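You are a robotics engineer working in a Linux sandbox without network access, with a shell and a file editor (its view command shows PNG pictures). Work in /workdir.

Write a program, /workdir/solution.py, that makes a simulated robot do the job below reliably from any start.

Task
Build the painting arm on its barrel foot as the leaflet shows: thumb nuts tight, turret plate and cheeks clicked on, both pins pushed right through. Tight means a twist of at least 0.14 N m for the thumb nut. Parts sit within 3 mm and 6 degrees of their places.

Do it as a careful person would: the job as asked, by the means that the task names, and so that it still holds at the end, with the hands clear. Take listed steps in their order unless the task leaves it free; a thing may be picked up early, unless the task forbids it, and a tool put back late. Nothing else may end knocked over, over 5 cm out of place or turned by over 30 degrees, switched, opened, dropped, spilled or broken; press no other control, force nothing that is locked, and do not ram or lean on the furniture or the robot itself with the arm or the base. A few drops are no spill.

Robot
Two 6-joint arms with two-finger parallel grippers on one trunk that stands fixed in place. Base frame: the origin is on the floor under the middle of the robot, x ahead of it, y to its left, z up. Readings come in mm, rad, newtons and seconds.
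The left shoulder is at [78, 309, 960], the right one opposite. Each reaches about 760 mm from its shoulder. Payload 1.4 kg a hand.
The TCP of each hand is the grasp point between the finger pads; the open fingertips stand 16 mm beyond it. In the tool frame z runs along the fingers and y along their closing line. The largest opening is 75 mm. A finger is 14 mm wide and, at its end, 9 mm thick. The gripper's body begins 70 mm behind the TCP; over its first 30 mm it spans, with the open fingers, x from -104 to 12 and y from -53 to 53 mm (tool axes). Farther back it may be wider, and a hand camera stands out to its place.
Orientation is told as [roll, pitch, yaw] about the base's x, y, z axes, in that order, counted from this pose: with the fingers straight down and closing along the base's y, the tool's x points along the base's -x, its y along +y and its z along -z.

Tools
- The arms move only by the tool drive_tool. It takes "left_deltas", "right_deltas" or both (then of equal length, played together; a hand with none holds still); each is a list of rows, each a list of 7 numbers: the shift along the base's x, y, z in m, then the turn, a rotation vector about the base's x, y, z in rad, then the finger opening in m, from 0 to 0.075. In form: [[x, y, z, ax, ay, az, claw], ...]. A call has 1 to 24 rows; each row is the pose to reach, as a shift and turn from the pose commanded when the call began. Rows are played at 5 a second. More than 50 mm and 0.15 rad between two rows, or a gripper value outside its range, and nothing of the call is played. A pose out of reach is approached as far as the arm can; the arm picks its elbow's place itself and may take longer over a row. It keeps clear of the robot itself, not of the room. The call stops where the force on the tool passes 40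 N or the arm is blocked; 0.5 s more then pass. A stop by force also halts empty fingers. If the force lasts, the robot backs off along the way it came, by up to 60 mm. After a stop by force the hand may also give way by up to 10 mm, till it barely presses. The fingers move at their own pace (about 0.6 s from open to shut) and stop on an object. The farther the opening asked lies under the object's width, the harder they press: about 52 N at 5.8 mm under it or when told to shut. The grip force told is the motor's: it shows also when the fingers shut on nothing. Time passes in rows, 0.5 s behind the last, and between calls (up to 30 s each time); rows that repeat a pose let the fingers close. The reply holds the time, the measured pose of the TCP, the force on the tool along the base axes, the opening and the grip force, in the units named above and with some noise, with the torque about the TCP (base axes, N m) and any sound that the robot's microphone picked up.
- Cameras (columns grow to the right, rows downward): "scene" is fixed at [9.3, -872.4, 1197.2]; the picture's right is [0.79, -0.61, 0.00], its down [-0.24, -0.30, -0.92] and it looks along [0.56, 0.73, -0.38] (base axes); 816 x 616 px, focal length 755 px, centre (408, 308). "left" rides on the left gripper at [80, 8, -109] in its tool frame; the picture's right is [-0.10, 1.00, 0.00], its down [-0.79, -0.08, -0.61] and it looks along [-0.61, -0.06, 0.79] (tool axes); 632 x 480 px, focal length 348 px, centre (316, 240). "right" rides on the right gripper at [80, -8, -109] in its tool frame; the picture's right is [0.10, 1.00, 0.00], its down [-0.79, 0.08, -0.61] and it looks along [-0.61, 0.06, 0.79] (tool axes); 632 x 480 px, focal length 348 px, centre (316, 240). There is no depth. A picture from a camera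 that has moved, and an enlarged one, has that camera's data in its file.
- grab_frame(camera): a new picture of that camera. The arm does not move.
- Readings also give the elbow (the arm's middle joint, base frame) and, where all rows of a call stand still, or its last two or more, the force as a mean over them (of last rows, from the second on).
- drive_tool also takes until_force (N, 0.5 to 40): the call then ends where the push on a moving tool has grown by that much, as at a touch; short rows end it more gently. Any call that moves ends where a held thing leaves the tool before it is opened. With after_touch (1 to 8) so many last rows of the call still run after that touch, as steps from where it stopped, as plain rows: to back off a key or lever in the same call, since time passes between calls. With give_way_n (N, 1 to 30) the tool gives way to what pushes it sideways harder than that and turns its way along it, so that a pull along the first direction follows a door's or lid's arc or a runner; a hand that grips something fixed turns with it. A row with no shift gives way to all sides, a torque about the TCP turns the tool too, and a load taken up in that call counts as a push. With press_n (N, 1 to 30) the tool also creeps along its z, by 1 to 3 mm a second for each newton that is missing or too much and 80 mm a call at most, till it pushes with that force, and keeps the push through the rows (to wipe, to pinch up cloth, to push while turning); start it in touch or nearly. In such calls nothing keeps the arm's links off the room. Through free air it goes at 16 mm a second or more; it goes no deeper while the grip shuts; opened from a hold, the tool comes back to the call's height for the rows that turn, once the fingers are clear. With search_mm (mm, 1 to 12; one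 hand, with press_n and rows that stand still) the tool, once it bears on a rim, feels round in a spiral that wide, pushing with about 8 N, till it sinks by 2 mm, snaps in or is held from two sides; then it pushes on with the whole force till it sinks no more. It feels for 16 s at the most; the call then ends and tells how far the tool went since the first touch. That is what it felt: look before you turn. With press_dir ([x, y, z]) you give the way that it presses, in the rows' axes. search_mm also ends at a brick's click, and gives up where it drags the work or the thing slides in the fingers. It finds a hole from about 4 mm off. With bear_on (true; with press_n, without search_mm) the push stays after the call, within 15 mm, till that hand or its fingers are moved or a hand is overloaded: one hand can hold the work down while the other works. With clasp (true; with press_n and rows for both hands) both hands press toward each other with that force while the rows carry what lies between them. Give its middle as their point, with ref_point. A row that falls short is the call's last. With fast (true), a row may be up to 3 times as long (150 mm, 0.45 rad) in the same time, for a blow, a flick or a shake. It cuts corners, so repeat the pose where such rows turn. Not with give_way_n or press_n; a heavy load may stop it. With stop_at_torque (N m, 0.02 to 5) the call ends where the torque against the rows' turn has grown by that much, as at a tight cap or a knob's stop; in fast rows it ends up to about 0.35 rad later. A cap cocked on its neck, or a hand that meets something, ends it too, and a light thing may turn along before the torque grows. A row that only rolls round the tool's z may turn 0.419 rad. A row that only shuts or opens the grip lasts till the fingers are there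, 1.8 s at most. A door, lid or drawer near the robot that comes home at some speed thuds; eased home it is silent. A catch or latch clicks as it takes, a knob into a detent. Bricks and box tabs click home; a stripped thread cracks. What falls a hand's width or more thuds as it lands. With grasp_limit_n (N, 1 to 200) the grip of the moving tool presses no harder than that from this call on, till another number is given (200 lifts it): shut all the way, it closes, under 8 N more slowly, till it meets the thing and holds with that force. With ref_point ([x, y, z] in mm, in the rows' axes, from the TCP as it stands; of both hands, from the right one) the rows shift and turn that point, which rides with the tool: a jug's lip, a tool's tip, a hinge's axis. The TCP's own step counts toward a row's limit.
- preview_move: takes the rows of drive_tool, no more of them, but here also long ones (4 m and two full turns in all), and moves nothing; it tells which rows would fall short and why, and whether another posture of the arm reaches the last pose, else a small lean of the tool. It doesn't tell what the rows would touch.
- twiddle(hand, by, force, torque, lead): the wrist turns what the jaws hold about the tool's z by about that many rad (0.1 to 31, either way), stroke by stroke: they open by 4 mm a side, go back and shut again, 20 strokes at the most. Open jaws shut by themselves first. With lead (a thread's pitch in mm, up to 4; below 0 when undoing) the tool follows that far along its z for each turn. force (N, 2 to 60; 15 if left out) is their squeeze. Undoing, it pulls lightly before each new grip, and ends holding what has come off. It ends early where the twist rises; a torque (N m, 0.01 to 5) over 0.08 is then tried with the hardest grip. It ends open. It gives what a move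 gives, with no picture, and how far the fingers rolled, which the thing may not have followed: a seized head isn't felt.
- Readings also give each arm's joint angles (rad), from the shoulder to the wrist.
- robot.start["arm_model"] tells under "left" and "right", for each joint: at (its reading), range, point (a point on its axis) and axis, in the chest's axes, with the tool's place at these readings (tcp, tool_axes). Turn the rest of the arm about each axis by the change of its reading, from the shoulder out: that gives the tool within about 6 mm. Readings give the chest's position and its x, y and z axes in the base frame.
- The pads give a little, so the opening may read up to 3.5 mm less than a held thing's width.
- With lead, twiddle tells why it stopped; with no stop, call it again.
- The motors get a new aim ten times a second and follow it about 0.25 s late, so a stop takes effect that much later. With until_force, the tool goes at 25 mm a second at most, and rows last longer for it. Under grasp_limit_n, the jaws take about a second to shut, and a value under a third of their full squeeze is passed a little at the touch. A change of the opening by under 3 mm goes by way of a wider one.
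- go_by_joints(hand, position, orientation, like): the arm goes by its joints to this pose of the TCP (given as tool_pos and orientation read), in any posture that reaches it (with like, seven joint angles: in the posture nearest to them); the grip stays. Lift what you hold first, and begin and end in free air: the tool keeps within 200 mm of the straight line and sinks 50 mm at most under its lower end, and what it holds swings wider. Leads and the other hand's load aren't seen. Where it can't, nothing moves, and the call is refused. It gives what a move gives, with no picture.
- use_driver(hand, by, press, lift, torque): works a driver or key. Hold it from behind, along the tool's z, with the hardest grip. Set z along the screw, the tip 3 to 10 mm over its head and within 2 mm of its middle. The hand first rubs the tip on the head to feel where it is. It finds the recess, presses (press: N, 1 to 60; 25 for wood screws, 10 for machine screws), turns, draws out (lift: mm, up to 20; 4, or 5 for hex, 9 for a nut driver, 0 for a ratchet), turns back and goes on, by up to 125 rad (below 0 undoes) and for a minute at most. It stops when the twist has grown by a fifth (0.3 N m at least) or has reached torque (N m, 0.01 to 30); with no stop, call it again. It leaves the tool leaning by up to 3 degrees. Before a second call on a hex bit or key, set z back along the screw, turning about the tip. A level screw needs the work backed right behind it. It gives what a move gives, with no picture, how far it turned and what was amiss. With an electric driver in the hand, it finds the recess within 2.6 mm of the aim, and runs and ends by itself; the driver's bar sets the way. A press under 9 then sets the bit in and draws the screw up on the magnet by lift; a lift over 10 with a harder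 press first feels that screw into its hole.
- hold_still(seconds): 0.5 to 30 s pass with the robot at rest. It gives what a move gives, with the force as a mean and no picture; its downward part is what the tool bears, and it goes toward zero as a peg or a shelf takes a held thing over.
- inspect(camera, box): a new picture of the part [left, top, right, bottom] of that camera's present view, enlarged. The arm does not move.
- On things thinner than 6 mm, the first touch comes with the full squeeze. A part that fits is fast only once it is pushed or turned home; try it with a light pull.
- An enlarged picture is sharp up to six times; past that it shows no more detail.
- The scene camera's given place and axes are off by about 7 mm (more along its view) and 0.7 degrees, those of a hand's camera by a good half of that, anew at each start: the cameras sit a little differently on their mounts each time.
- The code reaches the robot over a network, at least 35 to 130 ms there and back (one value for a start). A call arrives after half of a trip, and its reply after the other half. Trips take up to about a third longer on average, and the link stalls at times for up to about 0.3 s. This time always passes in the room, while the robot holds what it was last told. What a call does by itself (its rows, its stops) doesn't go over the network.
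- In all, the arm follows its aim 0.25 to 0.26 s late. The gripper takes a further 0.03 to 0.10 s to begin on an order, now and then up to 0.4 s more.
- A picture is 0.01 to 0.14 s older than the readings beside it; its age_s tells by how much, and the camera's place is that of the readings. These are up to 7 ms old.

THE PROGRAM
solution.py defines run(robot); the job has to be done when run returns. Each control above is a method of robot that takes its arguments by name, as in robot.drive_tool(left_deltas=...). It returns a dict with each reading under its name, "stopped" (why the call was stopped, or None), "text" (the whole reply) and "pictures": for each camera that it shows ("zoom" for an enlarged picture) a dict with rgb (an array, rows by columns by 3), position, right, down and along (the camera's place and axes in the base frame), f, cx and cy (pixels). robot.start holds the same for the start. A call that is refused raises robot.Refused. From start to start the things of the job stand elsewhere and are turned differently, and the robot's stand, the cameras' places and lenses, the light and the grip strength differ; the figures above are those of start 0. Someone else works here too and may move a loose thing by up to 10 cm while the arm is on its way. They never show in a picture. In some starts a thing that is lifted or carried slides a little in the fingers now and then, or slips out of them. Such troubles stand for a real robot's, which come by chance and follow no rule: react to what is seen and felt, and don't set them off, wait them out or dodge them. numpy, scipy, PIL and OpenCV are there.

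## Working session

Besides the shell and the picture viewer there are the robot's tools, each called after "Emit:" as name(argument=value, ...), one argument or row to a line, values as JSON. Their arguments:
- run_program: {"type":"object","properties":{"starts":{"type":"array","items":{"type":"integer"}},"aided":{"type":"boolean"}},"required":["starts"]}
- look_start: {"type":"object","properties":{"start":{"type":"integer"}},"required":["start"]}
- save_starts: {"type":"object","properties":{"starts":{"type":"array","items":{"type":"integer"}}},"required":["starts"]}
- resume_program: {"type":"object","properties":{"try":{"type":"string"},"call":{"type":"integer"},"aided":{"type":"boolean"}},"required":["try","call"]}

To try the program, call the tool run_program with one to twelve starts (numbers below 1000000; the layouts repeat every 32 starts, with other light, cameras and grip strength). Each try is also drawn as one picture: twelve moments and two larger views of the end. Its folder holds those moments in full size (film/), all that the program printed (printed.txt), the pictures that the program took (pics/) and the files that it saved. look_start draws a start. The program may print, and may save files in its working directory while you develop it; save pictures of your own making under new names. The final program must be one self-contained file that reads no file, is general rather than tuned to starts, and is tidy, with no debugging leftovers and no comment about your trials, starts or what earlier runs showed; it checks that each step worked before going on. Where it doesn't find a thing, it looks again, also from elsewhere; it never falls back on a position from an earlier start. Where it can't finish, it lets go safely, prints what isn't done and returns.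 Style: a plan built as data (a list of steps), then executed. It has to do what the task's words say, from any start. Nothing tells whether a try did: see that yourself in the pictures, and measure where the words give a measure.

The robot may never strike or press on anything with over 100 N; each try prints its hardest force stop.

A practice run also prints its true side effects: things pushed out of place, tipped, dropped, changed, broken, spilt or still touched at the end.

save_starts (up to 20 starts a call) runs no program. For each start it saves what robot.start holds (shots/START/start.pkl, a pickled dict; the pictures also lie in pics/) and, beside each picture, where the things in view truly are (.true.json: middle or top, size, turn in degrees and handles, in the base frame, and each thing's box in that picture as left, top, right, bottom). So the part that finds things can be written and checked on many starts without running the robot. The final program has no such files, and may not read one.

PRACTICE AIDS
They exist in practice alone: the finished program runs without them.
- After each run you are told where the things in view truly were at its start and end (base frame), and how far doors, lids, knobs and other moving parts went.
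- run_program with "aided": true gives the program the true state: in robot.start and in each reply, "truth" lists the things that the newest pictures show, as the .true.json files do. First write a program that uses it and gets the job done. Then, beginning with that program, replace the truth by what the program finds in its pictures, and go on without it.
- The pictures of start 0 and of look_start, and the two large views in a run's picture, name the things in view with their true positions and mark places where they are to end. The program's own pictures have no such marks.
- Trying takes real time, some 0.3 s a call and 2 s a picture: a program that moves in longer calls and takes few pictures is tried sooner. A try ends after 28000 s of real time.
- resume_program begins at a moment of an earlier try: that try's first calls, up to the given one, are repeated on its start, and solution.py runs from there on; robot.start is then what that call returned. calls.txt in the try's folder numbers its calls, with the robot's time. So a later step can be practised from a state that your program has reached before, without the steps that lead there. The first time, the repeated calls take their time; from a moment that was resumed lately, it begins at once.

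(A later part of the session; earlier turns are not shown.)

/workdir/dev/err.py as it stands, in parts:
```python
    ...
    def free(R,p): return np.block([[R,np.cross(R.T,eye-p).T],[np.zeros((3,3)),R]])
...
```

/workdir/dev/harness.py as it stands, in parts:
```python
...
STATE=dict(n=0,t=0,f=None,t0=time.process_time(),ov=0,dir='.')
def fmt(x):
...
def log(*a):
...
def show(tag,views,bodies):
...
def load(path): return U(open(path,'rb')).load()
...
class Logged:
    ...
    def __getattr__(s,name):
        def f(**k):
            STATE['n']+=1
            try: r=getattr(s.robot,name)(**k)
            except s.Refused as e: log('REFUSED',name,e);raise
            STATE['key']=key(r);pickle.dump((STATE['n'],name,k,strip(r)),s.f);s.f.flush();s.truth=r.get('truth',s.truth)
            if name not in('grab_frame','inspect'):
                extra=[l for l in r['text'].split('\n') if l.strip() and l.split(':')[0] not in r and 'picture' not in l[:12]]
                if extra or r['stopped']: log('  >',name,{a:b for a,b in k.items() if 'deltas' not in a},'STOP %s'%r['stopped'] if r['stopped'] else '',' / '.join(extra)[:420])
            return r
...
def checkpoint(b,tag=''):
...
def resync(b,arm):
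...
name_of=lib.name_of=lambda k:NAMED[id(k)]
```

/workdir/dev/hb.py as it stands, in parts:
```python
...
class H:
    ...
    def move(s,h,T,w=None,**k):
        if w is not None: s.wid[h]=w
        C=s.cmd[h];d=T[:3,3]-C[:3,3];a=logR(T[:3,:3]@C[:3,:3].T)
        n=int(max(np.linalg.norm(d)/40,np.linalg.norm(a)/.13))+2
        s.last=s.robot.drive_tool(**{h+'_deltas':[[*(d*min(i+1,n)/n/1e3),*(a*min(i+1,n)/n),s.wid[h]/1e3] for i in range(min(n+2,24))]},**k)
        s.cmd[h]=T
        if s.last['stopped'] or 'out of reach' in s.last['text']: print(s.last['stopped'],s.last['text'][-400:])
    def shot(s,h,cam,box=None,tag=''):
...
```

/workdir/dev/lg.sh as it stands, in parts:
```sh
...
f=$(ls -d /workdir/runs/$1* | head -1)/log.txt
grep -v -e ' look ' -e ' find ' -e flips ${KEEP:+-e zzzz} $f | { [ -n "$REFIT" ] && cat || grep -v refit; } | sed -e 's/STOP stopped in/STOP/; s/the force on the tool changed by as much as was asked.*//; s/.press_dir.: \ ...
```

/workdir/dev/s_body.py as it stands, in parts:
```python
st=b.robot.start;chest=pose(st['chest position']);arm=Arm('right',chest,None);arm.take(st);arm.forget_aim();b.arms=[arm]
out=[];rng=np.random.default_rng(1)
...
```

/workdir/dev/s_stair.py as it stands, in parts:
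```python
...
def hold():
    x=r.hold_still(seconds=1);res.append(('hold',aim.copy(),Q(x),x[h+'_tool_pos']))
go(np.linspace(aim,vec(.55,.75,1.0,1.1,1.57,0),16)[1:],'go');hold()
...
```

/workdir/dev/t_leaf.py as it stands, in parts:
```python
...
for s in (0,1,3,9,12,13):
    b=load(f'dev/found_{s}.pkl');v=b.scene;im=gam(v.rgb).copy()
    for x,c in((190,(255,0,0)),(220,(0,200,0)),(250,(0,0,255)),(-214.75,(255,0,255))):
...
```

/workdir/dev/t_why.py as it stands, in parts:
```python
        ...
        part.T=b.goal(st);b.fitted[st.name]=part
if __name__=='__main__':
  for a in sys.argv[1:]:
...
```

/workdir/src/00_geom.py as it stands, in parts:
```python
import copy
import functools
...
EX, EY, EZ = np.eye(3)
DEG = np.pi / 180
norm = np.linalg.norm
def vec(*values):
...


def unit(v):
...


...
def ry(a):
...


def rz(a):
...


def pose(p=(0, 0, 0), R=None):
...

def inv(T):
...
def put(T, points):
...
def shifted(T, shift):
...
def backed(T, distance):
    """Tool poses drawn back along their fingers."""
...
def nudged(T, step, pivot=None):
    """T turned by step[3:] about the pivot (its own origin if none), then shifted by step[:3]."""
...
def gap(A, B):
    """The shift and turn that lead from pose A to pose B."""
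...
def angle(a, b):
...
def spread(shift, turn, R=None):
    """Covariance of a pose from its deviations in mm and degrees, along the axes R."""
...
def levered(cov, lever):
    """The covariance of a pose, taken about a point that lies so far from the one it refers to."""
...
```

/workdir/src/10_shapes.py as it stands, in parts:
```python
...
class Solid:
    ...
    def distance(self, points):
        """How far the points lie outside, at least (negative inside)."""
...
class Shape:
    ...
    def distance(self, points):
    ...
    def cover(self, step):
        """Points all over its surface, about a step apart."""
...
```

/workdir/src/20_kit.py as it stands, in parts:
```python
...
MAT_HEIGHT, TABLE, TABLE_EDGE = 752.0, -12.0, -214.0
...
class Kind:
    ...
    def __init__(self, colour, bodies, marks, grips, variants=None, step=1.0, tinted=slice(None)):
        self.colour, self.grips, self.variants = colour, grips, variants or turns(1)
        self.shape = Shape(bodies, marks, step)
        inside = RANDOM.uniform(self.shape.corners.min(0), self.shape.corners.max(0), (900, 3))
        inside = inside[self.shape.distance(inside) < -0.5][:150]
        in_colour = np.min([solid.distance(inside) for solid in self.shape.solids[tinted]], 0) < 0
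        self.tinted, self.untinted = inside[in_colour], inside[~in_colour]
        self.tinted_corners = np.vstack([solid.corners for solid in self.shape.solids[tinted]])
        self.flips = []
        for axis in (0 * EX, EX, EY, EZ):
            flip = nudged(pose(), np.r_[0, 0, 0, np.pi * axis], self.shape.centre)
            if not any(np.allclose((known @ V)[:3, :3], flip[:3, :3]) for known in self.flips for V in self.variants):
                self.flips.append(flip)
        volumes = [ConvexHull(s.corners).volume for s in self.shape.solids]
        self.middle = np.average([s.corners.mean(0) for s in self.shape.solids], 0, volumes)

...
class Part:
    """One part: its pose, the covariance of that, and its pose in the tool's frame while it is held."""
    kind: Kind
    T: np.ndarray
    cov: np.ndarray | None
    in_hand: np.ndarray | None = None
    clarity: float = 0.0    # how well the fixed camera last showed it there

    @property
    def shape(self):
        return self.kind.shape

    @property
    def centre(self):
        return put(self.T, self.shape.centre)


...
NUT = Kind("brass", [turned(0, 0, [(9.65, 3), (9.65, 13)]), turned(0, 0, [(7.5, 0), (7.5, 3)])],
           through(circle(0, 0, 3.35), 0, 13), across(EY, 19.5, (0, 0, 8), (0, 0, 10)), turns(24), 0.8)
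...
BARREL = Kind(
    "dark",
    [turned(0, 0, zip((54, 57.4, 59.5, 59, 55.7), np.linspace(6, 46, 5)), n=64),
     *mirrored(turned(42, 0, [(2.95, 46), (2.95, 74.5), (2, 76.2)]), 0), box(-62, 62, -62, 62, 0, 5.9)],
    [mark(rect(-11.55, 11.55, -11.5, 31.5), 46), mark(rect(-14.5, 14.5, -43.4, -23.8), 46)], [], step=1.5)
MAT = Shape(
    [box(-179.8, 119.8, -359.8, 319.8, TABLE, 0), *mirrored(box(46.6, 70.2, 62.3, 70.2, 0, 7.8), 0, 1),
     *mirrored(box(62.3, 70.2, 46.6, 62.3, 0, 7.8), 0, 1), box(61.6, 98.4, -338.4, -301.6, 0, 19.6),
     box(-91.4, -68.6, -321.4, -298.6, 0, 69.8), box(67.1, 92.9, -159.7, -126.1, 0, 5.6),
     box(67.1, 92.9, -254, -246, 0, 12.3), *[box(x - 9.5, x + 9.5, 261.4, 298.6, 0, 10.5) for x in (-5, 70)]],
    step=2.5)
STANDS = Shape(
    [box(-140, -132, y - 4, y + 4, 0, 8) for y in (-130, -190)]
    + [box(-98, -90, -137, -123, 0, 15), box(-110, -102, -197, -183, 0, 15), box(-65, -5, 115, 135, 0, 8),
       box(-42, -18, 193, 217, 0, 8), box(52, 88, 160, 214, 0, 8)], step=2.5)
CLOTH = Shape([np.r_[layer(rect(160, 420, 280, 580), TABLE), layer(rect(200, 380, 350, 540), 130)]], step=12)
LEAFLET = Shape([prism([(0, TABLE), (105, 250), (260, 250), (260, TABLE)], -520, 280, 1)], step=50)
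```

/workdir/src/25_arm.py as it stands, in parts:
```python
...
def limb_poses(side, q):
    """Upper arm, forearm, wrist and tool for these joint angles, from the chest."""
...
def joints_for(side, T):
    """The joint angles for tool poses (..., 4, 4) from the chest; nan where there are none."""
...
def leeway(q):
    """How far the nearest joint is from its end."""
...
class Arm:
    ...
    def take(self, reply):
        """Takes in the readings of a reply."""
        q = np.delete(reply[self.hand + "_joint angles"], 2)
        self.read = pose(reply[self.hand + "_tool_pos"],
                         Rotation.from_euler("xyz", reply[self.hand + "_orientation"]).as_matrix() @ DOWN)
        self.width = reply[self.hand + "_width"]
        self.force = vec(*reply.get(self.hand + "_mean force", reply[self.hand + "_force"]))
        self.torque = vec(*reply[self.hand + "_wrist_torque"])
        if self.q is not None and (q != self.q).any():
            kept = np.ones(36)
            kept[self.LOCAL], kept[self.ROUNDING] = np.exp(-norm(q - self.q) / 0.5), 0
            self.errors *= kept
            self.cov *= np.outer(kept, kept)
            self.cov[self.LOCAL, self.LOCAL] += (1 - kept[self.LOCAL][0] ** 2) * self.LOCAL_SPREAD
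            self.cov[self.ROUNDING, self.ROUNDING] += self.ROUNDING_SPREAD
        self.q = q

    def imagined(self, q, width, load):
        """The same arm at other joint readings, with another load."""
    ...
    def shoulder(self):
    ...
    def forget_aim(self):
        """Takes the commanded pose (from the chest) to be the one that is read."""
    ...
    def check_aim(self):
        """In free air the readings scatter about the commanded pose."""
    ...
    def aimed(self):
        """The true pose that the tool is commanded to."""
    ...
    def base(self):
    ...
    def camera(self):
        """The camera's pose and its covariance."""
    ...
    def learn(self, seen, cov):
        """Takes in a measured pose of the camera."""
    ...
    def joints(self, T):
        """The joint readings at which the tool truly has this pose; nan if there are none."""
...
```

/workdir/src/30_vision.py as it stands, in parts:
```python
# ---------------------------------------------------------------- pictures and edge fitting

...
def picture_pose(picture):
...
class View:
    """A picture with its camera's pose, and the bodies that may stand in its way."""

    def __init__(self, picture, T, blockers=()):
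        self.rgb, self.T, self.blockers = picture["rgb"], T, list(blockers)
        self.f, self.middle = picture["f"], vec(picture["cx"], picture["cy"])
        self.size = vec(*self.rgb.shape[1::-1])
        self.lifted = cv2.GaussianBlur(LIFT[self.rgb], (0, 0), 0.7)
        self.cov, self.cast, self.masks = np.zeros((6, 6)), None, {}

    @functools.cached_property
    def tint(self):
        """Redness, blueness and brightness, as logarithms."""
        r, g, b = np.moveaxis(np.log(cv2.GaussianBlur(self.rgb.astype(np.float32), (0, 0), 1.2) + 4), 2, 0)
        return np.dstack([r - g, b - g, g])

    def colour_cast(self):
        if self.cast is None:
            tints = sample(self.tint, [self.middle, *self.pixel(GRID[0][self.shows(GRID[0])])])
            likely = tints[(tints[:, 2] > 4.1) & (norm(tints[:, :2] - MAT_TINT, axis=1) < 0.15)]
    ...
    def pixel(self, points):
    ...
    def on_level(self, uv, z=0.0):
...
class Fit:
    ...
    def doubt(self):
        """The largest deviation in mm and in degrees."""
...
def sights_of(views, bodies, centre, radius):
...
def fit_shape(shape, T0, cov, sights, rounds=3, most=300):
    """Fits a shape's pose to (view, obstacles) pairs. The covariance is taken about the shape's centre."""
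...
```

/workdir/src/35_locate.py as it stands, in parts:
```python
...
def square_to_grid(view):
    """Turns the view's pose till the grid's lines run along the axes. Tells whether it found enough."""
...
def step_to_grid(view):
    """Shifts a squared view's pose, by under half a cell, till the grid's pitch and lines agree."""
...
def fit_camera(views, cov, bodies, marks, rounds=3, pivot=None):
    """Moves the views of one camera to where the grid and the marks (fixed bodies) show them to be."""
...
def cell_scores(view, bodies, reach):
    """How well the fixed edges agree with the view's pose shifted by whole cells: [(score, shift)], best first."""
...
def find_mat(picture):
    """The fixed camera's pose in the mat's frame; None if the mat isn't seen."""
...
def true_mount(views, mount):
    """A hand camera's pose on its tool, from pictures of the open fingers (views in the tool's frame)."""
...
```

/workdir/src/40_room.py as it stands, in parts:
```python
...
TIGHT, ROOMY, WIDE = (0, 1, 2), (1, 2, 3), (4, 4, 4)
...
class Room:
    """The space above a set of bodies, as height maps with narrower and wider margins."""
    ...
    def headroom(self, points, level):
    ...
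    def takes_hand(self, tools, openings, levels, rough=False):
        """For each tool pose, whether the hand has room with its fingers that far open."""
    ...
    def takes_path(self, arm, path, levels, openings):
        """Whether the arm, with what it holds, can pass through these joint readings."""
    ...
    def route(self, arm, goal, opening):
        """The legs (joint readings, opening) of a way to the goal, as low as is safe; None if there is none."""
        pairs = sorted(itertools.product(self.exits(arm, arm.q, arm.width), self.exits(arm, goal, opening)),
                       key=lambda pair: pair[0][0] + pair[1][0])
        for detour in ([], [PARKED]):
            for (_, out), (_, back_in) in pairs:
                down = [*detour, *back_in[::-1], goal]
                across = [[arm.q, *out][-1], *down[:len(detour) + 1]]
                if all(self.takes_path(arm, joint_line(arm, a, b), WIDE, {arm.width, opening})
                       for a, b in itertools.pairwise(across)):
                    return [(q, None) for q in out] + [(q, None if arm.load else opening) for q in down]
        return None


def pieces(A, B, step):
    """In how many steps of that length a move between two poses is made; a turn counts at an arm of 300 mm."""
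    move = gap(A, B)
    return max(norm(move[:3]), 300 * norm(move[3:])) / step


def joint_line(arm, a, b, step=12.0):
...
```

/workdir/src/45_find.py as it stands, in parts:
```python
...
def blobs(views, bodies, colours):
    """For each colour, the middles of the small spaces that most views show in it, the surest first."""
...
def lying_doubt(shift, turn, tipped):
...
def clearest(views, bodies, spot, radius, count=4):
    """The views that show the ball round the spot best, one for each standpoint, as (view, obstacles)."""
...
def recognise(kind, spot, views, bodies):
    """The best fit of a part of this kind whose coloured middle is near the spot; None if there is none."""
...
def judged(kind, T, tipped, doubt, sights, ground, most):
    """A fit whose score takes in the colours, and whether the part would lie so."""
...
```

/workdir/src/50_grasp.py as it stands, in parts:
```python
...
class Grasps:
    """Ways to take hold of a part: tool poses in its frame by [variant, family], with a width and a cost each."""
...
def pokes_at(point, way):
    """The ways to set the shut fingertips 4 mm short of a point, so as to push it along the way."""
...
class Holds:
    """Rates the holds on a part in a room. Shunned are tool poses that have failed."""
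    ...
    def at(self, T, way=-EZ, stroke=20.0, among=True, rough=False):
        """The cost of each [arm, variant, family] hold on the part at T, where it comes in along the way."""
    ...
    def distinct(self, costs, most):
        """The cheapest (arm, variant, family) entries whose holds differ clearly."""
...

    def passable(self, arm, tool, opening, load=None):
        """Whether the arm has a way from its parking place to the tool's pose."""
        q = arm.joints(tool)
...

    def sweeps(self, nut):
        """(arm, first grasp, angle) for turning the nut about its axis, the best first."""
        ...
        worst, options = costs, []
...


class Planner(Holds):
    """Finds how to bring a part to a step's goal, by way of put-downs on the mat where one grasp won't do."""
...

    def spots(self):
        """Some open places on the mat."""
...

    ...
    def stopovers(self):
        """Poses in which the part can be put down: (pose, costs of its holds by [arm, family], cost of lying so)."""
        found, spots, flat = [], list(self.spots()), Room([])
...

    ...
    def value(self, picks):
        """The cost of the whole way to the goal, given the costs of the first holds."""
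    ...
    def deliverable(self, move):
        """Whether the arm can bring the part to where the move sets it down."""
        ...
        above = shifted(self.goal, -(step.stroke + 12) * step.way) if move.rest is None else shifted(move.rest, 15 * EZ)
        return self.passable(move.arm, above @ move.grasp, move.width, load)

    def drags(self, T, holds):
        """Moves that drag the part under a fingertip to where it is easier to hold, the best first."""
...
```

```bash
cd /workdir && python - <<'E'
def sub(f,a,b,n=1):
    s=open(f).read();assert a in s,(f,a);open(f,'w').write(s.replace(a,b,n))
f='src/50_grasp.py';s=open(f).read()
a=s.index('    def passable(self');b=s.index('    def sweeps(');s=s[:a]+s[b:]
a=s.index('    def spots(self');b=s.index('    @functools.cached_property\n    def outlook');blk=s[a:b];s=s[:a]+s[b:]
a=s.index('    def sweeps(');s=s[:a]+blk+s[a:]
s=s.replace('return self.passable(move.arm','return self.room.passable(move.arm')
open(f,'w').write(s)
sub('src/40_room.py','''        return None


def pieces(''','''        return None

    def passable(self, arm, tool, opening, load=None):
        """Whether the arm has a way from its parking place to the tool's pose."""
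        q = arm.joints(tool)
        return leeway(q) > 0.04 and self.route(arm.imagined(PARKED, opening, load), q, opening) is not None


def pieces(''')
sub('src/20_kit.py','''    clarity: float = 0.0    # how well the fixed camera last showed it there
''','''    clarity: float = 0.0    # how well the fixed camera last showed it there
    stuck: bool = False
    clicked: bool = False
''')
E
cat > src/60_bench.py <<'E'
# ---------------------------------------------------------------- the bench: what is known, moves and looks

SIGHT = vec(-np.sin(20 * DEG), 0, np.cos(20 * DEG))
STIFFNESS = 1.7    # N for each mm that the command lies beyond a touch


class Trouble(Exception):
    """Something did not go as planned."""


class Bench:
    def __init__(self, robot):
        self.robot, self.arms, self.casts = robot, [], {}
        self.scene = self.furniture = None
        self.fitted = {"barrel": Part(BARREL, pose(), spread(0.2, 0.1))}
        self.parts, self.lost, self.shunned = [self.fitted["barrel"]], [], []

    def call(self, tool, **arguments):
        reply = getattr(self.robot, tool)(**arguments)
        for arm in self.arms:
            if arm.hand + "_joint angles" in reply:
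                arm.take(reply)
        self.follow_loads()
        return reply

    def follow_loads(self):
        for arm in self.arms:
            if arm.load:
                arm.load.T = arm.tool() @ arm.load.in_hand

    def lose(self, part):
        log("LOST", name_of(part.kind), part.T)  # DEV
        self.parts.remove(part)
        self.lost.append(part)
        self.fitted = {name: other for name, other in self.fitted.items() if other is not part}

    def loose(self):
        return [p for p in self.parts if p not in self.fitted.values() and all(p is not arm.load for arm in self.arms)]

    def bodies(self, but=None):
        return [(MAT, pose()), (STANDS, pose()), *[(p.shape, p.T) for p in self.parts if p is not but]]

    def landmarks(self):
        return [(MAT, pose()), (BARREL.shape, self.fitted["barrel"].T)]

    def room(self, but=None):
        return Room(self.bodies(but) + self.furniture)

    # ---- moves

    def drive(self, arm, path, opening=None, dwell=0, **options):
        """Drives through the joint readings, a row each, dwells for some rows, and returns the last reply."""
        arm.opening = arm.opening if opening is None else float(np.clip(opening, 0, WIDEST))
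        poses = [limb_poses(arm.side, q)[3] for q in path]
        poses += [poses[-1] if poses else arm.aim] * dwell
        if not np.isfinite(poses).all():
            raise Trouble("the move would leave the arm's reach")
        while poses:
            moves = itertools.takewhile(lambda m: norm(m[3:]) < 2.4, (gap(arm.aim, T) for T in poses[:24]))
            rows = [[*(m[:3] / 1000).tolist(), *m[3:].tolist(), arm.opening / 1000] for m in moves]
            reply = self.call("drive_tool", **{arm.hand + "_deltas": rows}, **options)
            arm.aim, poses = poses[len(rows) - 1], poses[len(rows):]
            short = "out of reach" in reply["text"]
            if short or reply["stopped"] or "press_n" in options:
                arm.forget_aim()
                poses = []
            arm.synced = getattr(arm, "synced", 0) and not (reply["stopped"] or "press_n" in options)  # DEV
            self.check_load(arm, reply)
            if short:
                raise Trouble("the arm could not get there")
        return reply

    def check_load(self, arm, reply):
        part = arm.load
        if part:
            part.clicked |= "snap" in reply.get("heard", "")
            if "left the tool" in (reply["stopped"] or "") or arm.width < arm.opening + 2:
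                arm.load = None
                self.lose(part)
                raise Trouble("the part slipped out of the fingers")

    def through(self, arm, poses, **options):
        """Moves the tool through these poses, a row each."""
        path = np.array([arm.joints(T) for T in poses])
        if not leeway(path).min() > 0.02:
            raise Trouble("the move would leave the arm's reach")
        return self.drive(arm, path, dwell=0 if options else 2, **options)

    def straight(self, arm, goal, step=15.0, **options):
        start = arm.aimed()
        move, count = gap(start, goal), int(pieces(start, goal, step)) + 1
        return self.through(arm, [nudged(start, move * k / count) for k in range(1, count + 1)], **options)

    def glide(self, arm, goal, step=12.0):
        """A straight move through free air."""
        if self.straight(arm, goal, step)["stopped"]:
            raise Trouble("the arm was stopped")
        arm.check_aim()

    def grip(self, arm, opening):
        self.drive(arm, [], opening, 1)

    def press(self, arm, way, force, rows, path=(), **options):
        """Lets the tool creep along the way till it pushes with that force, takes it along the path, and eases off."""
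        ends = [limb_poses(arm.side, arm.joints(shifted(arm.aimed(), far * way)))[3][:3, 3] for far in (0, 10)]
        along = unit(ends[1] - ends[0])
        path = [joints_for(arm.side, arm.aim)] * rows + [arm.joints(T) for T in path]
        reply = self.drive(arm, path, press_n=force, press_dir=along.tolist(), **options)
        if not reply["stopped"]:
            arm.aim = shifted(arm.aim, along * np.clip(-arm.force @ along, 0, 25) / STIFFNESS)
            self.straight(arm, arm.tool(), 6)
            arm.aim_checks = 0
        return reply

    def travel(self, arm, goal, opening=None):
        """Moves the tool to the goal over the things on the table."""
        q, opening = arm.joints(goal), arm.width if arm.load or opening is None else min(opening, WIDEST)
        route = self.room(arm.load).route(arm, q, opening) if leeway(q) > 0.03 else None
        if route is None:
            raise Trouble("there is no free way for the arm")
        for via, opening in route:
            if self.drive(arm, joint_line(arm, arm.q, via, 26 if arm.load else 36)[1:], opening, 1)["stopped"]:
                raise Trouble("the arm was stopped on its way")
            arm.check_aim()
        resync(self, arm)  # DEV

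    def park(self, arm):
        goal = arm.tool(PARKED)
        if norm(gap(arm.tool(), goal)[:3]) > 60:
            self.travel(arm, goal)

    def take_up(self, arm):
        for other in self.arms:
            if other is not arm:
                self.park(other)

    def viewpoint(self, arm, focus, distance, roll=0.0):
        """A tool pose from which the hand's camera looks down on the focus past the fingers; None if there is none."""
        x, y, _ = focus - arm.shoulder()
        room = self.room(arm.load)
        for share, pitch in itertools.product((1, 0.5, 0), sorted(np.arange(-40, 61, 10) * DEG, key=abs)):
            R = rz(np.arctan2(y, x)) @ ry(-pitch) @ rz(share * roll) @ DOWN
            T = pose(focus - R @ (distance * SIGHT + arm.mount[:3, 3]), R)
            q = arm.joints(T)
            if (leeway(q) > 0.12 and 0.55 < q[2] < 2.0 and arm.side * put(inv(arm.chest), T[:3, 3])[1] < 100
                    and room.takes_path(arm, np.array([q]), WIDE, [WIDEST]) and room.passable(arm, T, WIDEST)):
                return T
        return None

    # ---- looks

    def picture(self, camera, box=None):
        reply = self.call("inspect", camera=camera, box=box) if box else self.call("grab_frame", camera=camera)
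        return reply["pictures"]["zoom" if box else camera]

    def blockers(self, camera):
        return [body for arm in self.arms for body in arm.bodies()[:3 if arm.hand == camera else None]]

    def view(self, picture, camera, T):
        view = View(picture, T, self.blockers(camera))
        view.cast = self.casts.get(camera)
        return view

    def enlarged(self, camera, wide, focus, size):
        """A closer view of that many mm around the focus."""
        half = np.clip(wide.f * size / wide.depth(focus) / wide.size[1], 1 / 6, 1) * wide.size / 2
        middle = wide.pixel(focus).clip(half, wide.size - half)
        return self.view(self.picture(camera, [*(middle - half).tolist(), *(middle + half).tolist()]), camera, wide.T)

    def scene_view(self, focus=None, size=0):
        if focus is None:
            return self.view(self.picture("scene"), "scene", self.scene.T)
        return self.enlarged("scene", self.scene, focus, size)

    def look(self, arm, *closer):
        """The hand camera's views, wide and of each (focus, size). The arm learns from them where it is."""
        picture = self.picture(arm.hand)
        if pieces(picture_pose(picture), arm.read @ arm.told_mount, 0.5) > 1:
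            self.call("hold_still", seconds=0.5)
            picture = self.picture(arm.hand)
        expected, cov = arm.camera()
        wide, bodies, prior = self.view(picture, arm.hand, expected), self.bodies(), 3 * cov + spread(0.5, 0.1)
        unsure = np.trace(levered(cov, wide.on_level(wide.middle * (1, 0.5)) - wide.eye)[:2, :2]) > 25
        if unsure and square_to_grid(wide):
            step_to_grid(wide)
            fit_camera([wide], spread(1.5, 0.4), bodies, self.landmarks()[:1])
            (best, shift), (second, _) = cell_scores(wide, self.landmarks(), 2)[:2]
            wide.T, prior, unsure = shifted(wide.T, shift), spread(1.5, 0.4), best < 1.25 * second
        fit = fit_camera([wide], prior, bodies, self.landmarks())
        log("look", arm.hand, unsure, fit.score, fit.support, gap(expected, wide.T), np.trace(cov[:3, :3]) ** 0.5)  # DEV
        if unsure or fit.score < 0.25 or fit.support < 12:
            wide.T = expected
        else:
            self.casts.setdefault(arm.hand, wide.cast)
            arm.learn(wide.T, 2 * fit.cov + spread(0.1, 0.03))
            self.follow_loads()
            wide.blockers = self.blockers(arm.hand)
        return [wide, *(self.enlarged(arm.hand, wide, *c) for c in closer)]

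    def watch(self, arm, focus, size):
        """Views of the focus by the hand's camera and the fixed one."""
        wide, close = self.look(arm, (focus, size))
        return [close, self.scene_view(focus, size), wide]

    def visit(self, arm, stations, distance, *closer):
        """The views from above each (focus, roll) that the arm can get to; it ends parked."""
        views = []
        self.take_up(arm)
        for focus, roll in stations:
            goal = self.viewpoint(arm, focus, distance, roll)
            if goal is not None:
                self.travel(arm, goal, WIDEST)
                views += self.look(arm, *closer)
        self.park(arm)
        return views

    def refit(self, part, views, *doubts, least=0.2):
        """Fits the part to the views from each of the doubts about its pose, and keeps the best fit if it is good."""
        sights = sights_of(views, self.bodies(part), part.centre, part.shape.radius + 8)
        fits = [fit_shape(part.shape, part.T, part.cov + doubt, sights) for doubt in doubts]
        fit = max(fits, key=lambda f: f.score - 0.02 * fits.index(f))
        log("refit", name_of(part.kind), [(f.score, gap(part.T, f.T)) for f in fits], fit.support, fit.doubt())  # DEV
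        if fit.score < least:
            return False
        part.T, part.cov = fit.T, 2 * fit.cov
        return True


E
cat > src/65_scout.py <<'E'
# ---------------------------------------------------------------- knowing where the parts are

SWEEP = ((-20, 130, 0), (-120, 130, 1.2), (-130, 330, 0), (-30, 300, -1.2), (110, 330, 0), (110, 100, 0))
CLOSER_SWEEP = ((-150, 40, 0.8), (-170, 200, -0.8), (-140, 400, 0.8), (0, 420, -0.8), (0, 220, 0.8), (150, 380, 0.8),
                (160, 200, -0.8), (150, 20, 0.8))


class Scout(Bench):
    def set_up(self):
        """Finds the mat, and places the cameras and the arms on it."""
        start = self.robot.start
        picture = start["pictures"]["scene"]
        T = find_mat(picture)
        if T is None:
            picture = self.picture("scene")
            T = find_mat(picture)
        if T is None:
            raise Trouble("the mat is not to be seen")
        told = picture_pose(picture)
        origin = np.r_[(told @ inv(T) + shifted(told, -T[:3, 3]))[:2, 3] / 2, MAT_HEIGHT]
        chest = pose(start["chest position"] - origin)
        self.furniture = [(TRUNK, chest), (CLOTH, pose()), (LEAFLET, pose((190, 0, 0)))]
        for hand in SIDES:
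            self.arms.append(arm := Arm(hand, chest, None))
            arm.take(start)
            arm.forget_aim()
            arm.told_mount = inv(arm.read) @ picture_pose(start["pictures"][hand])
            arm.mount = true_mount([View(start["pictures"][hand], arm.told_mount)], arm.told_mount)
        self.parts += [Part(s.kind, pose(s.home), spread((0.5, 0.5, 0.3), (0.3, 0.3, 1))) for s in PLAN if s.home]
        self.lost += sorted((Part(s.kind, None, None) for s in PLAN if not s.home), key=lambda p: -p.kind.bulk)
        for arm in self.arms:
            self.park(arm)
        self.scene = self.view(self.picture("scene"), "scene", T)
        views = [self.scene, self.scene_view(30 * EZ, 170), *self.scene_tiles()]
        fit_camera(views, spread(1.5, 0.15), self.bodies(), self.landmarks(), 4)
        self.casts["scene"] = self.scene.cast
        views += self.sweep(SWEEP, 330)
        self.furniture[0] = TRUNK, pose(np.mean([arm.base()[:3, 3] for arm in self.arms], 0))
        self.find(views)
        self.review()

    def scene_tiles(self):
        return [self.scene_view(vec(x, y, 0), 260) for x in (-110, 90) for y in (-310, -40, 240)]

    def sweep(self, stations, distance):
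        """Each hand's views of its half of the table."""
        return [view for arm in self.arms for view in self.visit(
            arm, [(vec(x, -20 - y * arm.side, 0), roll * arm.side) for x, y, roll in stations], distance)]

    def views_round(self, point):
        arms = sorted(self.arms, key=lambda arm: norm(arm.shoulder() - point))
        stations = [(point + (0, -50, 0), 1.2), (point + (50, 0, 0), 0), (point + (0, 50, 0), -1.2)]
        return [*self.visit(arms[0], stations, 280), *self.visit(arms[1], stations[1:2], 300), self.scene_view(point, 260)]

    def search(self):
        """Looks for the lost parts: round where they were last, then all over the table."""
        last_seen = [part.centre * (1, 1, 0) for part in self.lost if part.T is not None]
        views = []
        for more in (lambda: [view for point in last_seen for view in self.views_round(point)],
                     lambda: self.sweep(CLOSER_SWEEP, 270) + self.scene_tiles(), lambda: self.sweep(SWEEP, 330)):
            views += more()
            self.find(views)
            if not self.lost:
                return
        raise Trouble("a part is not to be found")

    def find(self, views):
        """Looks in the views for each lost part."""
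        if not views:
            return
        spots = blobs(views, self.bodies() + [(CLOTH, pose())], {part.kind.colour for part in self.lost})
        for part in list(self.lost):
            best = None
            if part.T is not None and self.refit(part, views, spread(1, 2), least=0.36):
                self.found(part)
                continue
            for spot in spots[part.kind.colour]:
                taken = any(p.shape.distance(put(inv(p.T), [spot]))[0] < 4 for p in self.parts)
                if not taken and not (best and best.score > 0.33):
                    fit = recognise(part.kind, spot, views, self.bodies())
                    log("find", name_of(part.kind), spot, fit and (fit.score, fit.support, fit.T))  # DEV
                    best = fit if fit and (not best or fit.score > best.score) else best
            if best and best.score > 0.27:
                part.T, part.cov = best.T, 4 * best.cov + lying_doubt(0.5, 1, best.tipped)
                self.found(part)

    def found(self, part):
        log("FOUND", name_of(part.kind), part.T)  # DEV
        part.clarity = 0.0
        self.lost.remove(part)
        self.parts.append(part)

    def likeness(self, part, view):
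        """How well the view bears out the part's pose; None if it doesn't show enough of it."""
        sights = clearest([view], self.bodies(part), part.centre, part.shape.radius + 5)
        fit = sights and fit_shape(part.shape, part.T, part.cov + spread(0.4, 0.7), sights, 2, 120)
        return fit.score if fit and sum(len(p.J) for p in fit.probes) > 25 else None

    def review(self):
        """Checks with the fixed camera that the loose parts still lie where they did."""
        view = self.scene_view()
        for part in self.loose():
            clarity = self.likeness(part, view)
            if clarity is not None and clarity < 0.6 * part.clarity:
                close = self.likeness(part, self.scene_view(part.centre, 2 * part.shape.radius + 40))
                log("REVIEW", name_of(part.kind), part.clarity, clarity, close)  # DEV
                if close is not None and close < min(0.27, 0.7 * part.clarity):
                    self.lose(part)
                part.clarity = clarity
            part.clarity = part.clarity or clarity or 0.0


E
cat > src/70_build.py <<'E'
# ---------------------------------------------------------------- handling parts

class Handler(Scout):
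    def examine(self, arm, part, *doubts):
        """Measures the part from where the hand is, and gives it up as lost if it isn't there."""
        views = self.watch(arm, part.centre, 2 * part.shape.radius + 25)
        seen = self.refit(part, views, *doubts)
        show("examine", views, [(part.shape, part.T)])  # DEV
        if not seen:
            self.lose(part)
            raise Trouble("the part is not where it should be")
        return views

    def refit_held(self, arm, views):
        part, tool = arm.load, arm.tool()
        slides = [levered(spread((s, 0.6, s), (1.5, 3 * s, 1.5), tool[:3, :3]), part.centre - put(tool, 7 * EZ)) for s in (2, 5)]
        seen = self.refit(part, views, spread(0.4, 0.7), *slides)
        part.in_hand = inv(tool) @ part.T
        if not seen:
            raise Trouble("the part has shifted in the fingers")

    def approach(self, part, move):
        """How wide to open the fingers for the move, and the pose to look at the part from."""
        grasp, room = part.T @ move.relabel @ move.grasp, self.room(part)
        way_in = np.array([backed(grasp, back) for back in (0, 10, 20)])
        opening = move.width and next((move.width + extra for extra in (20, 14)
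                                       if room.takes_hand(way_in, move.width + extra + 2, TIGHT).all()), move.width + 8)
        room = self.room()
        for back, height in ((60, 70), (45, 60), (35, 45), (35, 0)):
            T = backed(grasp, back)
            T = shifted(T, max(0, height - put(T, 16 * EZ)[2]) * EZ)
            q = move.arm.joints(T)
            if leeway(q) > 0.06 and room.takes_path(move.arm, np.array([q]), ROOMY, [opening]):
                break
        return T, opening

    def draw_near(self, part, move):
        """Brings the hand before the part and measures it anew; returns the tool's pose for the move."""
        arm = move.arm
        self.take_up(arm)
        self.travel(arm, *self.approach(part, move))
        self.review()
        if self.lost:
            raise Trouble("a part has been moved")
        before = part.T
        views = self.examine(arm, part, spread(0.5, 1), spread((4, 4, 1), (2, 2, 8)))
        if len(part.kind.flips) > 1 and not part.handled:
            sights = sights_of(views, self.bodies(part), part.centre, part.shape.radius + 8)
            fits = [judged(part.kind, part.T @ flip, False, 1.2, sights, None, 2000) for flip in part.kind.flips]
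            log("flips", [(f.score, f.evidence) for f in fits])  # DEV
            part.T = max(fits, key=lambda fit: fit.evidence * (1.15 if fit is fits[0] else 1)).T
        grasp = part.T @ move.relabel @ move.grasp
        if pieces(before, part.T, 20) > 3 or not self.room(part).takes_hand(
                shifted(grasp, 1.5 * EZ)[None], max(arm.opening - 3, 0), TIGHT)[0]:
            raise Trouble("the part lies otherwise than it seemed to")
        part.T, part.handled = part.T @ move.relabel, True
        self.shunned.append(grasp)
        return grasp

    def pick(self, part, move, lift):
        arm, grasp = move.arm, self.draw_near(part, move)
        self.glide(arm, backed(grasp, 24))
        for _ in range(2):
            stopped = self.straight(arm, grasp, 5, until_force=15)["stopped"]
            log("at grasp", gap(arm.tool(), grasp), arm.force)  # DEV
            if norm(gap(arm.tool(), grasp)[:3]) < 1.7:
                break
            if not stopped:
                arm.aim_checks = 1
                arm.check_aim()
        opening = arm.opening
        if norm(gap(arm.tool(), grasp)[:3]) < 5:
            self.grip(arm, move.width - 7)
        log("closed", move.width, arm.width, gap(arm.tool(), grasp), arm.force)  # DEV
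        if abs(arm.width + 1.3 - move.width) > 2:
            self.grip(arm, opening)
            self.straight(arm, backed(arm.tool(), 35), 10)
            self.examine(arm, part, spread(0.5, 1), spread((4, 4, 1), (2, 2, 8)))
            raise Trouble("the fingers did not close on the part")
        views = self.look(arm, (part.centre, 2 * part.shape.radius + 15))
        tool = arm.tool()
        miss = gap(pose(), inv(tool) @ grasp) * (1, 0, 1, 0, 1, 0)
        part.T = tool @ nudged(pose(), miss) @ inv(move.grasp)
        part.cov = spread((0.6, 0.6, 0.6), (1, 1.5, 1), tool[:3, :3])
        self.refit(part, views, spread(0, 0))
        show("closed", views, [(part.shape, part.T), *arm.bodies()[:2]])  # DEV
        arm.load, part.in_hand, part.stuck, part.clarity = part, inv(tool) @ part.T, False, 0.0
        if self.straight(arm, shifted(tool, lift), 10, until_force=25)["stopped"]:
            self.release(arm)
            raise Trouble("the part would not come free")
        self.shunned.pop()
        log("lifted", arm.width, gap(pose(), part.in_hand @ move.grasp))  # DEV

    def release(self, arm):
        part, arm.load = arm.load, None
        reply = self.drive(arm, [], arm.width + 9.5, 1)
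        if part:
            part.clicked |= "snap" in reply.get("heard", "")
        self.straight(arm, backed(arm.tool(), 35), 10)

    def put_down(self, arm, rest):
        part = arm.load
        self.travel(arm, shifted(rest, 15 * EZ) @ inv(part.in_hand))
        with contextlib.suppress(Trouble):
            self.refit_held(arm, self.watch(arm, part.centre, 2 * part.shape.radius + 25))
        self.glide(arm, shifted(rest, 5 * EZ) @ inv(part.in_hand))
        self.straight(arm, shifted(rest, -1.5 * EZ) @ inv(part.in_hand), 1.5)
        log("put down", gap(part.T, rest), arm.force)  # DEV
        self.release(arm)
        part.T, part.cov = rest, lying_doubt(1.5, 2, False)
        self.examine(arm, part, spread(0, 0), spread((4, 4, 1), (2, 2, 8)))

    def set_aside(self, arm):
        """Puts what the hand holds down on the mat, in whatever way its hold allows."""
        part, room = arm.load, self.room(arm.load)
        held = Grasps(np.array(part.kind.variants)[:, None] @ inv(part.in_hand), vec(arm.width), vec(0))
        holds = Holds(room, [arm], part.kind, held)
        rests = [T @ part.kind.variants[costs.argmin()]
                 for T, _, _ in sorted(holds.stopovers, key=lambda s: s[1].min() + s[2])[:20]
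                 for costs in [holds.at(T)] if np.isfinite(costs.min())]
        lowest = np.r_[put(part.T, part.shape.hull), put(arm.tool(), FINGER_TIP.hull)][:, 2].min()
        rests += [shifted(part.T, spot - (*part.centre[:2], lowest - 3)) for spot in holds.spots()]
        for rest in rests:
            if room.passable(arm, shifted(rest, 15 * EZ) @ inv(part.in_hand), arm.width, part):
                return self.put_down(arm, rest)
        raise Trouble("there is no place to put the part down")

    def drag(self, part, move):
        """Drags the part along under the shut fingertips."""
        arm, shift = move.arm, gap(part.T, move.rest)[:3]
        start = self.draw_near(part, move)
        self.glide(arm, shifted(start, 6 * EZ))
        self.straight(arm, shifted(start, -5 * EZ), 3, until_force=8)
        path = [shifted(arm.aimed(), share * shift) for share in np.linspace(0, 1, 21)[1:]]
        self.press(arm, -EZ, 3, 4, path)
        log("dragged", shift, gap(start, arm.tool()), arm.force)  # DEV
        part.T = shifted(part.T, gap(start, arm.tool())[:3] * (1, 1, 0))
        self.straight(arm, backed(shifted(arm.tool(), 20 * EZ), 25), 10)
        self.lose(part)
        self.search()


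# ---------------------------------------------------------------- fitting parts

PITCH, RUNNING_GRIP, FULL_GRIP, TIGHT_TWIST = 1.0, 15, 200, 0.25


class Fitter(Handler):
    def goal(self, step):
        parent = self.fitted.get(step.on)
        return (parent.T if parent else self.goal(next(s for s in PLAN if s.name == step.on))) @ pose(step.place)

    def miss(self, part, step):
        """The shift and turn that would bring the part's nose, or that of a look-alike pose, to its place."""
        goal = self.goal(step) @ pose(step.nose)
        V = max(step.kind.variants, key=lambda V: ((part.T @ V)[:3, :3] * goal[:3, :3]).sum())
        return gap(part.T @ V @ pose(step.nose), goal)

    def short(self, part, step):
        return self.miss(part, step)[:3] @ step.way

    def aside(self, part, step):
        miss = self.miss(part, step)[:3]
        return miss - (miss @ step.way) * step.way

    def tilt(self, part, step):
        turn = self.miss(part, step)[3:]
        return norm(np.cross(turn, step.way) if len(step.kind.variants) > 4 else turn)

    def engaged(self, part, step):
        return (norm(self.aside(part, step)) < 3.5 and self.tilt(part, step) < 10 * DEG
                and -3 < self.short(part, step) < step.stroke + 2)

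    def on_rim(self, part, step):
        return self.short(part, step) > step.stroke - 3.5

    def tool_at(self, arm, step, short):
        """The tool's pose with the held part that far short of its place."""
        return shifted(self.goal(step), -short * step.way) @ inv(arm.load.in_hand)

    def sight(self, arm, step):
        """Measures the held part and the one that takes it."""
        part, parent = arm.load, self.fitted[step.on]
        mouth = put(shifted(self.goal(step), -step.stroke * step.way), step.nose)
        views = self.watch(arm, (mouth + part.centre) / 2, 2 * part.shape.radius + norm(mouth - part.centre) / 2 + 25)
        self.refit(parent, views, spread(0.2, 0.2), spread((1.5, 1.5, 0.5), 1.2))
        self.refit_held(arm, views)
        show("sight", views, [(part.shape, part.T), (parent.shape, parent.T)])  # DEV
        log("MISS", self.miss(part, step), arm.force)  # DEV

    def line_up(self, arm, step):
        for _ in range(4):
            arm.aim_checks = min(arm.aim_checks, 1)
            self.glide(arm, self.tool_at(arm, step, step.stroke + 4))
            self.sight(arm, step)
            if norm(self.aside(arm.load, step)) < 1.0:
                break

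    def depth(self, arm, step):
        """How far short of its place the hand has room to bring the part."""
        room = self.room(arm.load)
        for short in np.arange(step.slacks[0], step.slacks[-1] + 3.1):
            tool = self.tool_at(arm, step, short)
            if leeway(arm.joints(tool)) > 0.04 and all(room.takes_hand(tool[None], arm.width + extra, TIGHT)[0] for extra in (1, 7)):
                return short
        raise Trouble("the hand has no room with the part held so")

    def push(self, arm, step, depth):
        """Pushes the part in, slowly at the mouth, till it is that far short of its place or meets something."""
        part, end = arm.load, depth - (2 if depth == step.slacks[0] else 0.5)
        for _ in range(3):
            now = self.short(part, step)
            shorts = [*np.arange(now - 0.8, step.stroke - 3, -0.8), *np.arange(min(now, step.stroke) - 3, end, -3.5), end]
            stopped = self.through(arm, [self.tool_at(arm, step, s) for s in shorts], until_force=8)["stopped"]
            log("pushed", self.miss(part, step), arm.force)  # DEV
            if self.short(part, step) < depth + 1.5 and not self.on_rim(part, step):
                return
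            if not stopped or self.short(part, step) > now - 1.5 or -1 < step.stroke - self.short(part, step) < 3.5:
                break
        self.sight(arm, step)

    def wipe(self, arm, step):
        """Slides the part that bears on the rim across its hole, with a light push."""
        aside = self.aside(arm.load, step)
        middle = self.tool_at(arm, step, step.stroke - 3.5)
        self.through(arm, [shifted(middle, far * unit(aside))
                           for far in (*np.arange(-norm(aside), 2.6, 0.6), 1.5, 0.5, 0)])

    def insert(self, arm, step):
        part = arm.load
        self.travel(arm, self.tool_at(arm, step, step.stroke + 12))
        self.sight(arm, step)
        self.shunned.append(self.tool_at(arm, step, 0))
        for attempt in range(5):
            self.line_up(arm, step)
            depth = self.depth(arm, step)
            self.push(arm, step, depth)
            if self.on_rim(part, step):
                if attempt % 2:
                    self.press(arm, step.way, 4, 10, search_mm=7)
                else:
                    self.wipe(arm, step)
                log("felt", attempt, self.miss(part, step), arm.force)  # DEV
                self.push(arm, step, depth)
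            if not self.on_rim(part, step):
                if step.finish == "click" and not part.clicked:
                    self.press(arm, step.way, 12, 10)
                    self.sight(arm, step)
                if part.clicked or self.short(part, step) < step.slacks[-1] + 3.5:
                    return self.shunned.pop()
            out = step.stroke + 5 - self.short(part, step)
            if self.straight(arm, shifted(arm.tool(), -out * step.way), 5, until_force=25)["stopped"]:
                return None
            arm.aim_checks = 0
            arm.check_aim()
        raise Trouble("the part would not go in")

    def poke(self, part, step, beyond):
        """Pushes the part home with the shut fingertips, aiming that far beyond its place."""
        pokes, left, room = pokes_at(vec(*step.back), step.way), max(self.short(part, step), 0), self.room()
        holds = Holds(Room(self.bodies(part) + self.furniture + [(part.shape, self.goal(step))]), self.arms,
                      part.kind, pokes, self.shunned)
        for a, _, k in holds.distinct(holds.at(self.goal(step), step.way, left + 5), 30):
            arm, poke = self.arms[a], pokes.tools[0, k]
            if room.passable(arm, shifted(self.goal(step) @ poke, -(left + 15) * step.way), 0):
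                break
        else:
            raise Trouble("no fingertip can get at the part")
        log("poke", arm.hand, left, poke)  # DEV
        self.take_up(arm)
        self.travel(arm, shifted(self.goal(step) @ poke, -(left + 15) * step.way), 0)
        views = self.examine(arm, part, spread(0.5, 1))
        self.refit(self.fitted[step.on], views, spread(0.2, 0.2))
        home = self.goal(step) @ poke
        self.glide(arm, shifted(home, -left * step.way))
        reply = self.straight(arm, shifted(home, (4 + beyond) * step.way), 2.5, until_force=10 + 2 * beyond)
        part.clicked |= "snap" in reply.get("heard", "")
        left = np.clip(gap(arm.tool(), home)[:3] @ step.way + 4, 0, left)
        log("poked", gap(arm.tool(), home), arm.force)  # DEV
        part.T = shifted(self.goal(step), -left * step.way)
        self.straight(arm, shifted(arm.tool(), -20 * step.way), 10)
        self.examine(arm, part, spread(0.7, 1), spread(1 + 3 * np.abs(step.way), 3))

    def screw(self, nut, step):
        """Turns the nut down, stroke by stroke, and tightens it."""
        room = self.room()
        for arm, grasp, sweep in Holds(self.room(nut), self.arms, NUT, None, self.shunned).sweeps(self.goal(step)):
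            if room.passable(arm, backed(self.goal(step) @ grasp, 40), 28):
                break
        else:
            raise Trouble("the fingers have no room to turn the nut")
        log("sweep", arm.hand, grasp, sweep / DEG)  # DEV

        def turned_to(a):
            return shifted(self.goal(step), height * EZ) @ pose(R=rz(-a)) @ grasp

        def stroke(end, pace, grip, twist):
            """Turns the nut with that grip, lets go and turns back; returns how far it got if the twist stopped it."""
            self.drive(arm, [], 0, 1, grasp_limit_n=grip)
            held, start = abs(arm.width - 18.8) < 2, arm.tool()
            stopped = held and self.through(arm, map(turned_to, np.linspace(0, end, int(end / pace) + 2)[1:]),
                                            stop_at_torque=twist)["stopped"]
            got = -gap(start, arm.tool())[5]
            log("stroke", grip, arm.width, got / DEG, arm.torque * 100, arm.force)  # DEV
            self.drive(arm, [], 28, 1, grasp_limit_n=FULL_GRIP)
            self.through(arm, map(turned_to, np.linspace(got, 0, int(abs(got) / 0.13) + 3)[1:]))
            if not held:
                self.straight(arm, backed(arm.tool(), 35), 10)
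                raise Trouble("the fingers did not close on the nut")
            return got if stopped else None

        def measured():
            nut.T, nut.cov = shifted(self.goal(step), height * EZ), spread((0.3, 0.3, 0.8), 0.3)
            self.examine(arm, nut, spread(0, 0))
            log("NUT", self.short(nut, step))  # DEV
            return self.short(nut, step)

        height = self.short(nut, step)
        self.take_up(arm)
        self.travel(arm, backed(turned_to(0), 35), 28)
        height = measured()
        self.glide(arm, turned_to(0))
        heights = [height]
        while height > 0.6 and (len(heights) < 4 or height < heights[-4] - 0.8):
            for _ in range(3 if height > 1.3 else 1):
                height -= PITCH * sweep / (2 * np.pi)
                if stroke(sweep, 0.13, RUNNING_GRIP, 0.12) is not None:
                    break
            heights.append(height := measured())
        tight = 0
        while height < 1.5 and tight < 2 and len(heights) < 30:
            got = stroke(min(sweep, 1.0), 0.035, FULL_GRIP, TIGHT_TWIST)
            tight = 0 if got is None else tight + 1
            heights.append(height)
        height = measured()
        self.straight(arm, backed(arm.tool(), 35), 10)
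        if tight < 2 or height > 1.2:
            raise Trouble("the nut did not come tight")


# ---------------------------------------------------------------- carrying out the plan

class Builder(Fitter):
    def part_for(self, step):
        parts = [part for part in self.loose() if part.kind is step.kind]
        if len(parts) == 1:
            return parts[0]
        return min(parts, key=lambda part: (not self.engaged(part, step),
                                            Holds(self.room(part), self.arms, part.kind).at(part.T, rough=True).min()))

    def way_out(self, part, step):
        """The way along which the part sits where it is, and how far it has to go back to come free."""
        if self.engaged(part, step):
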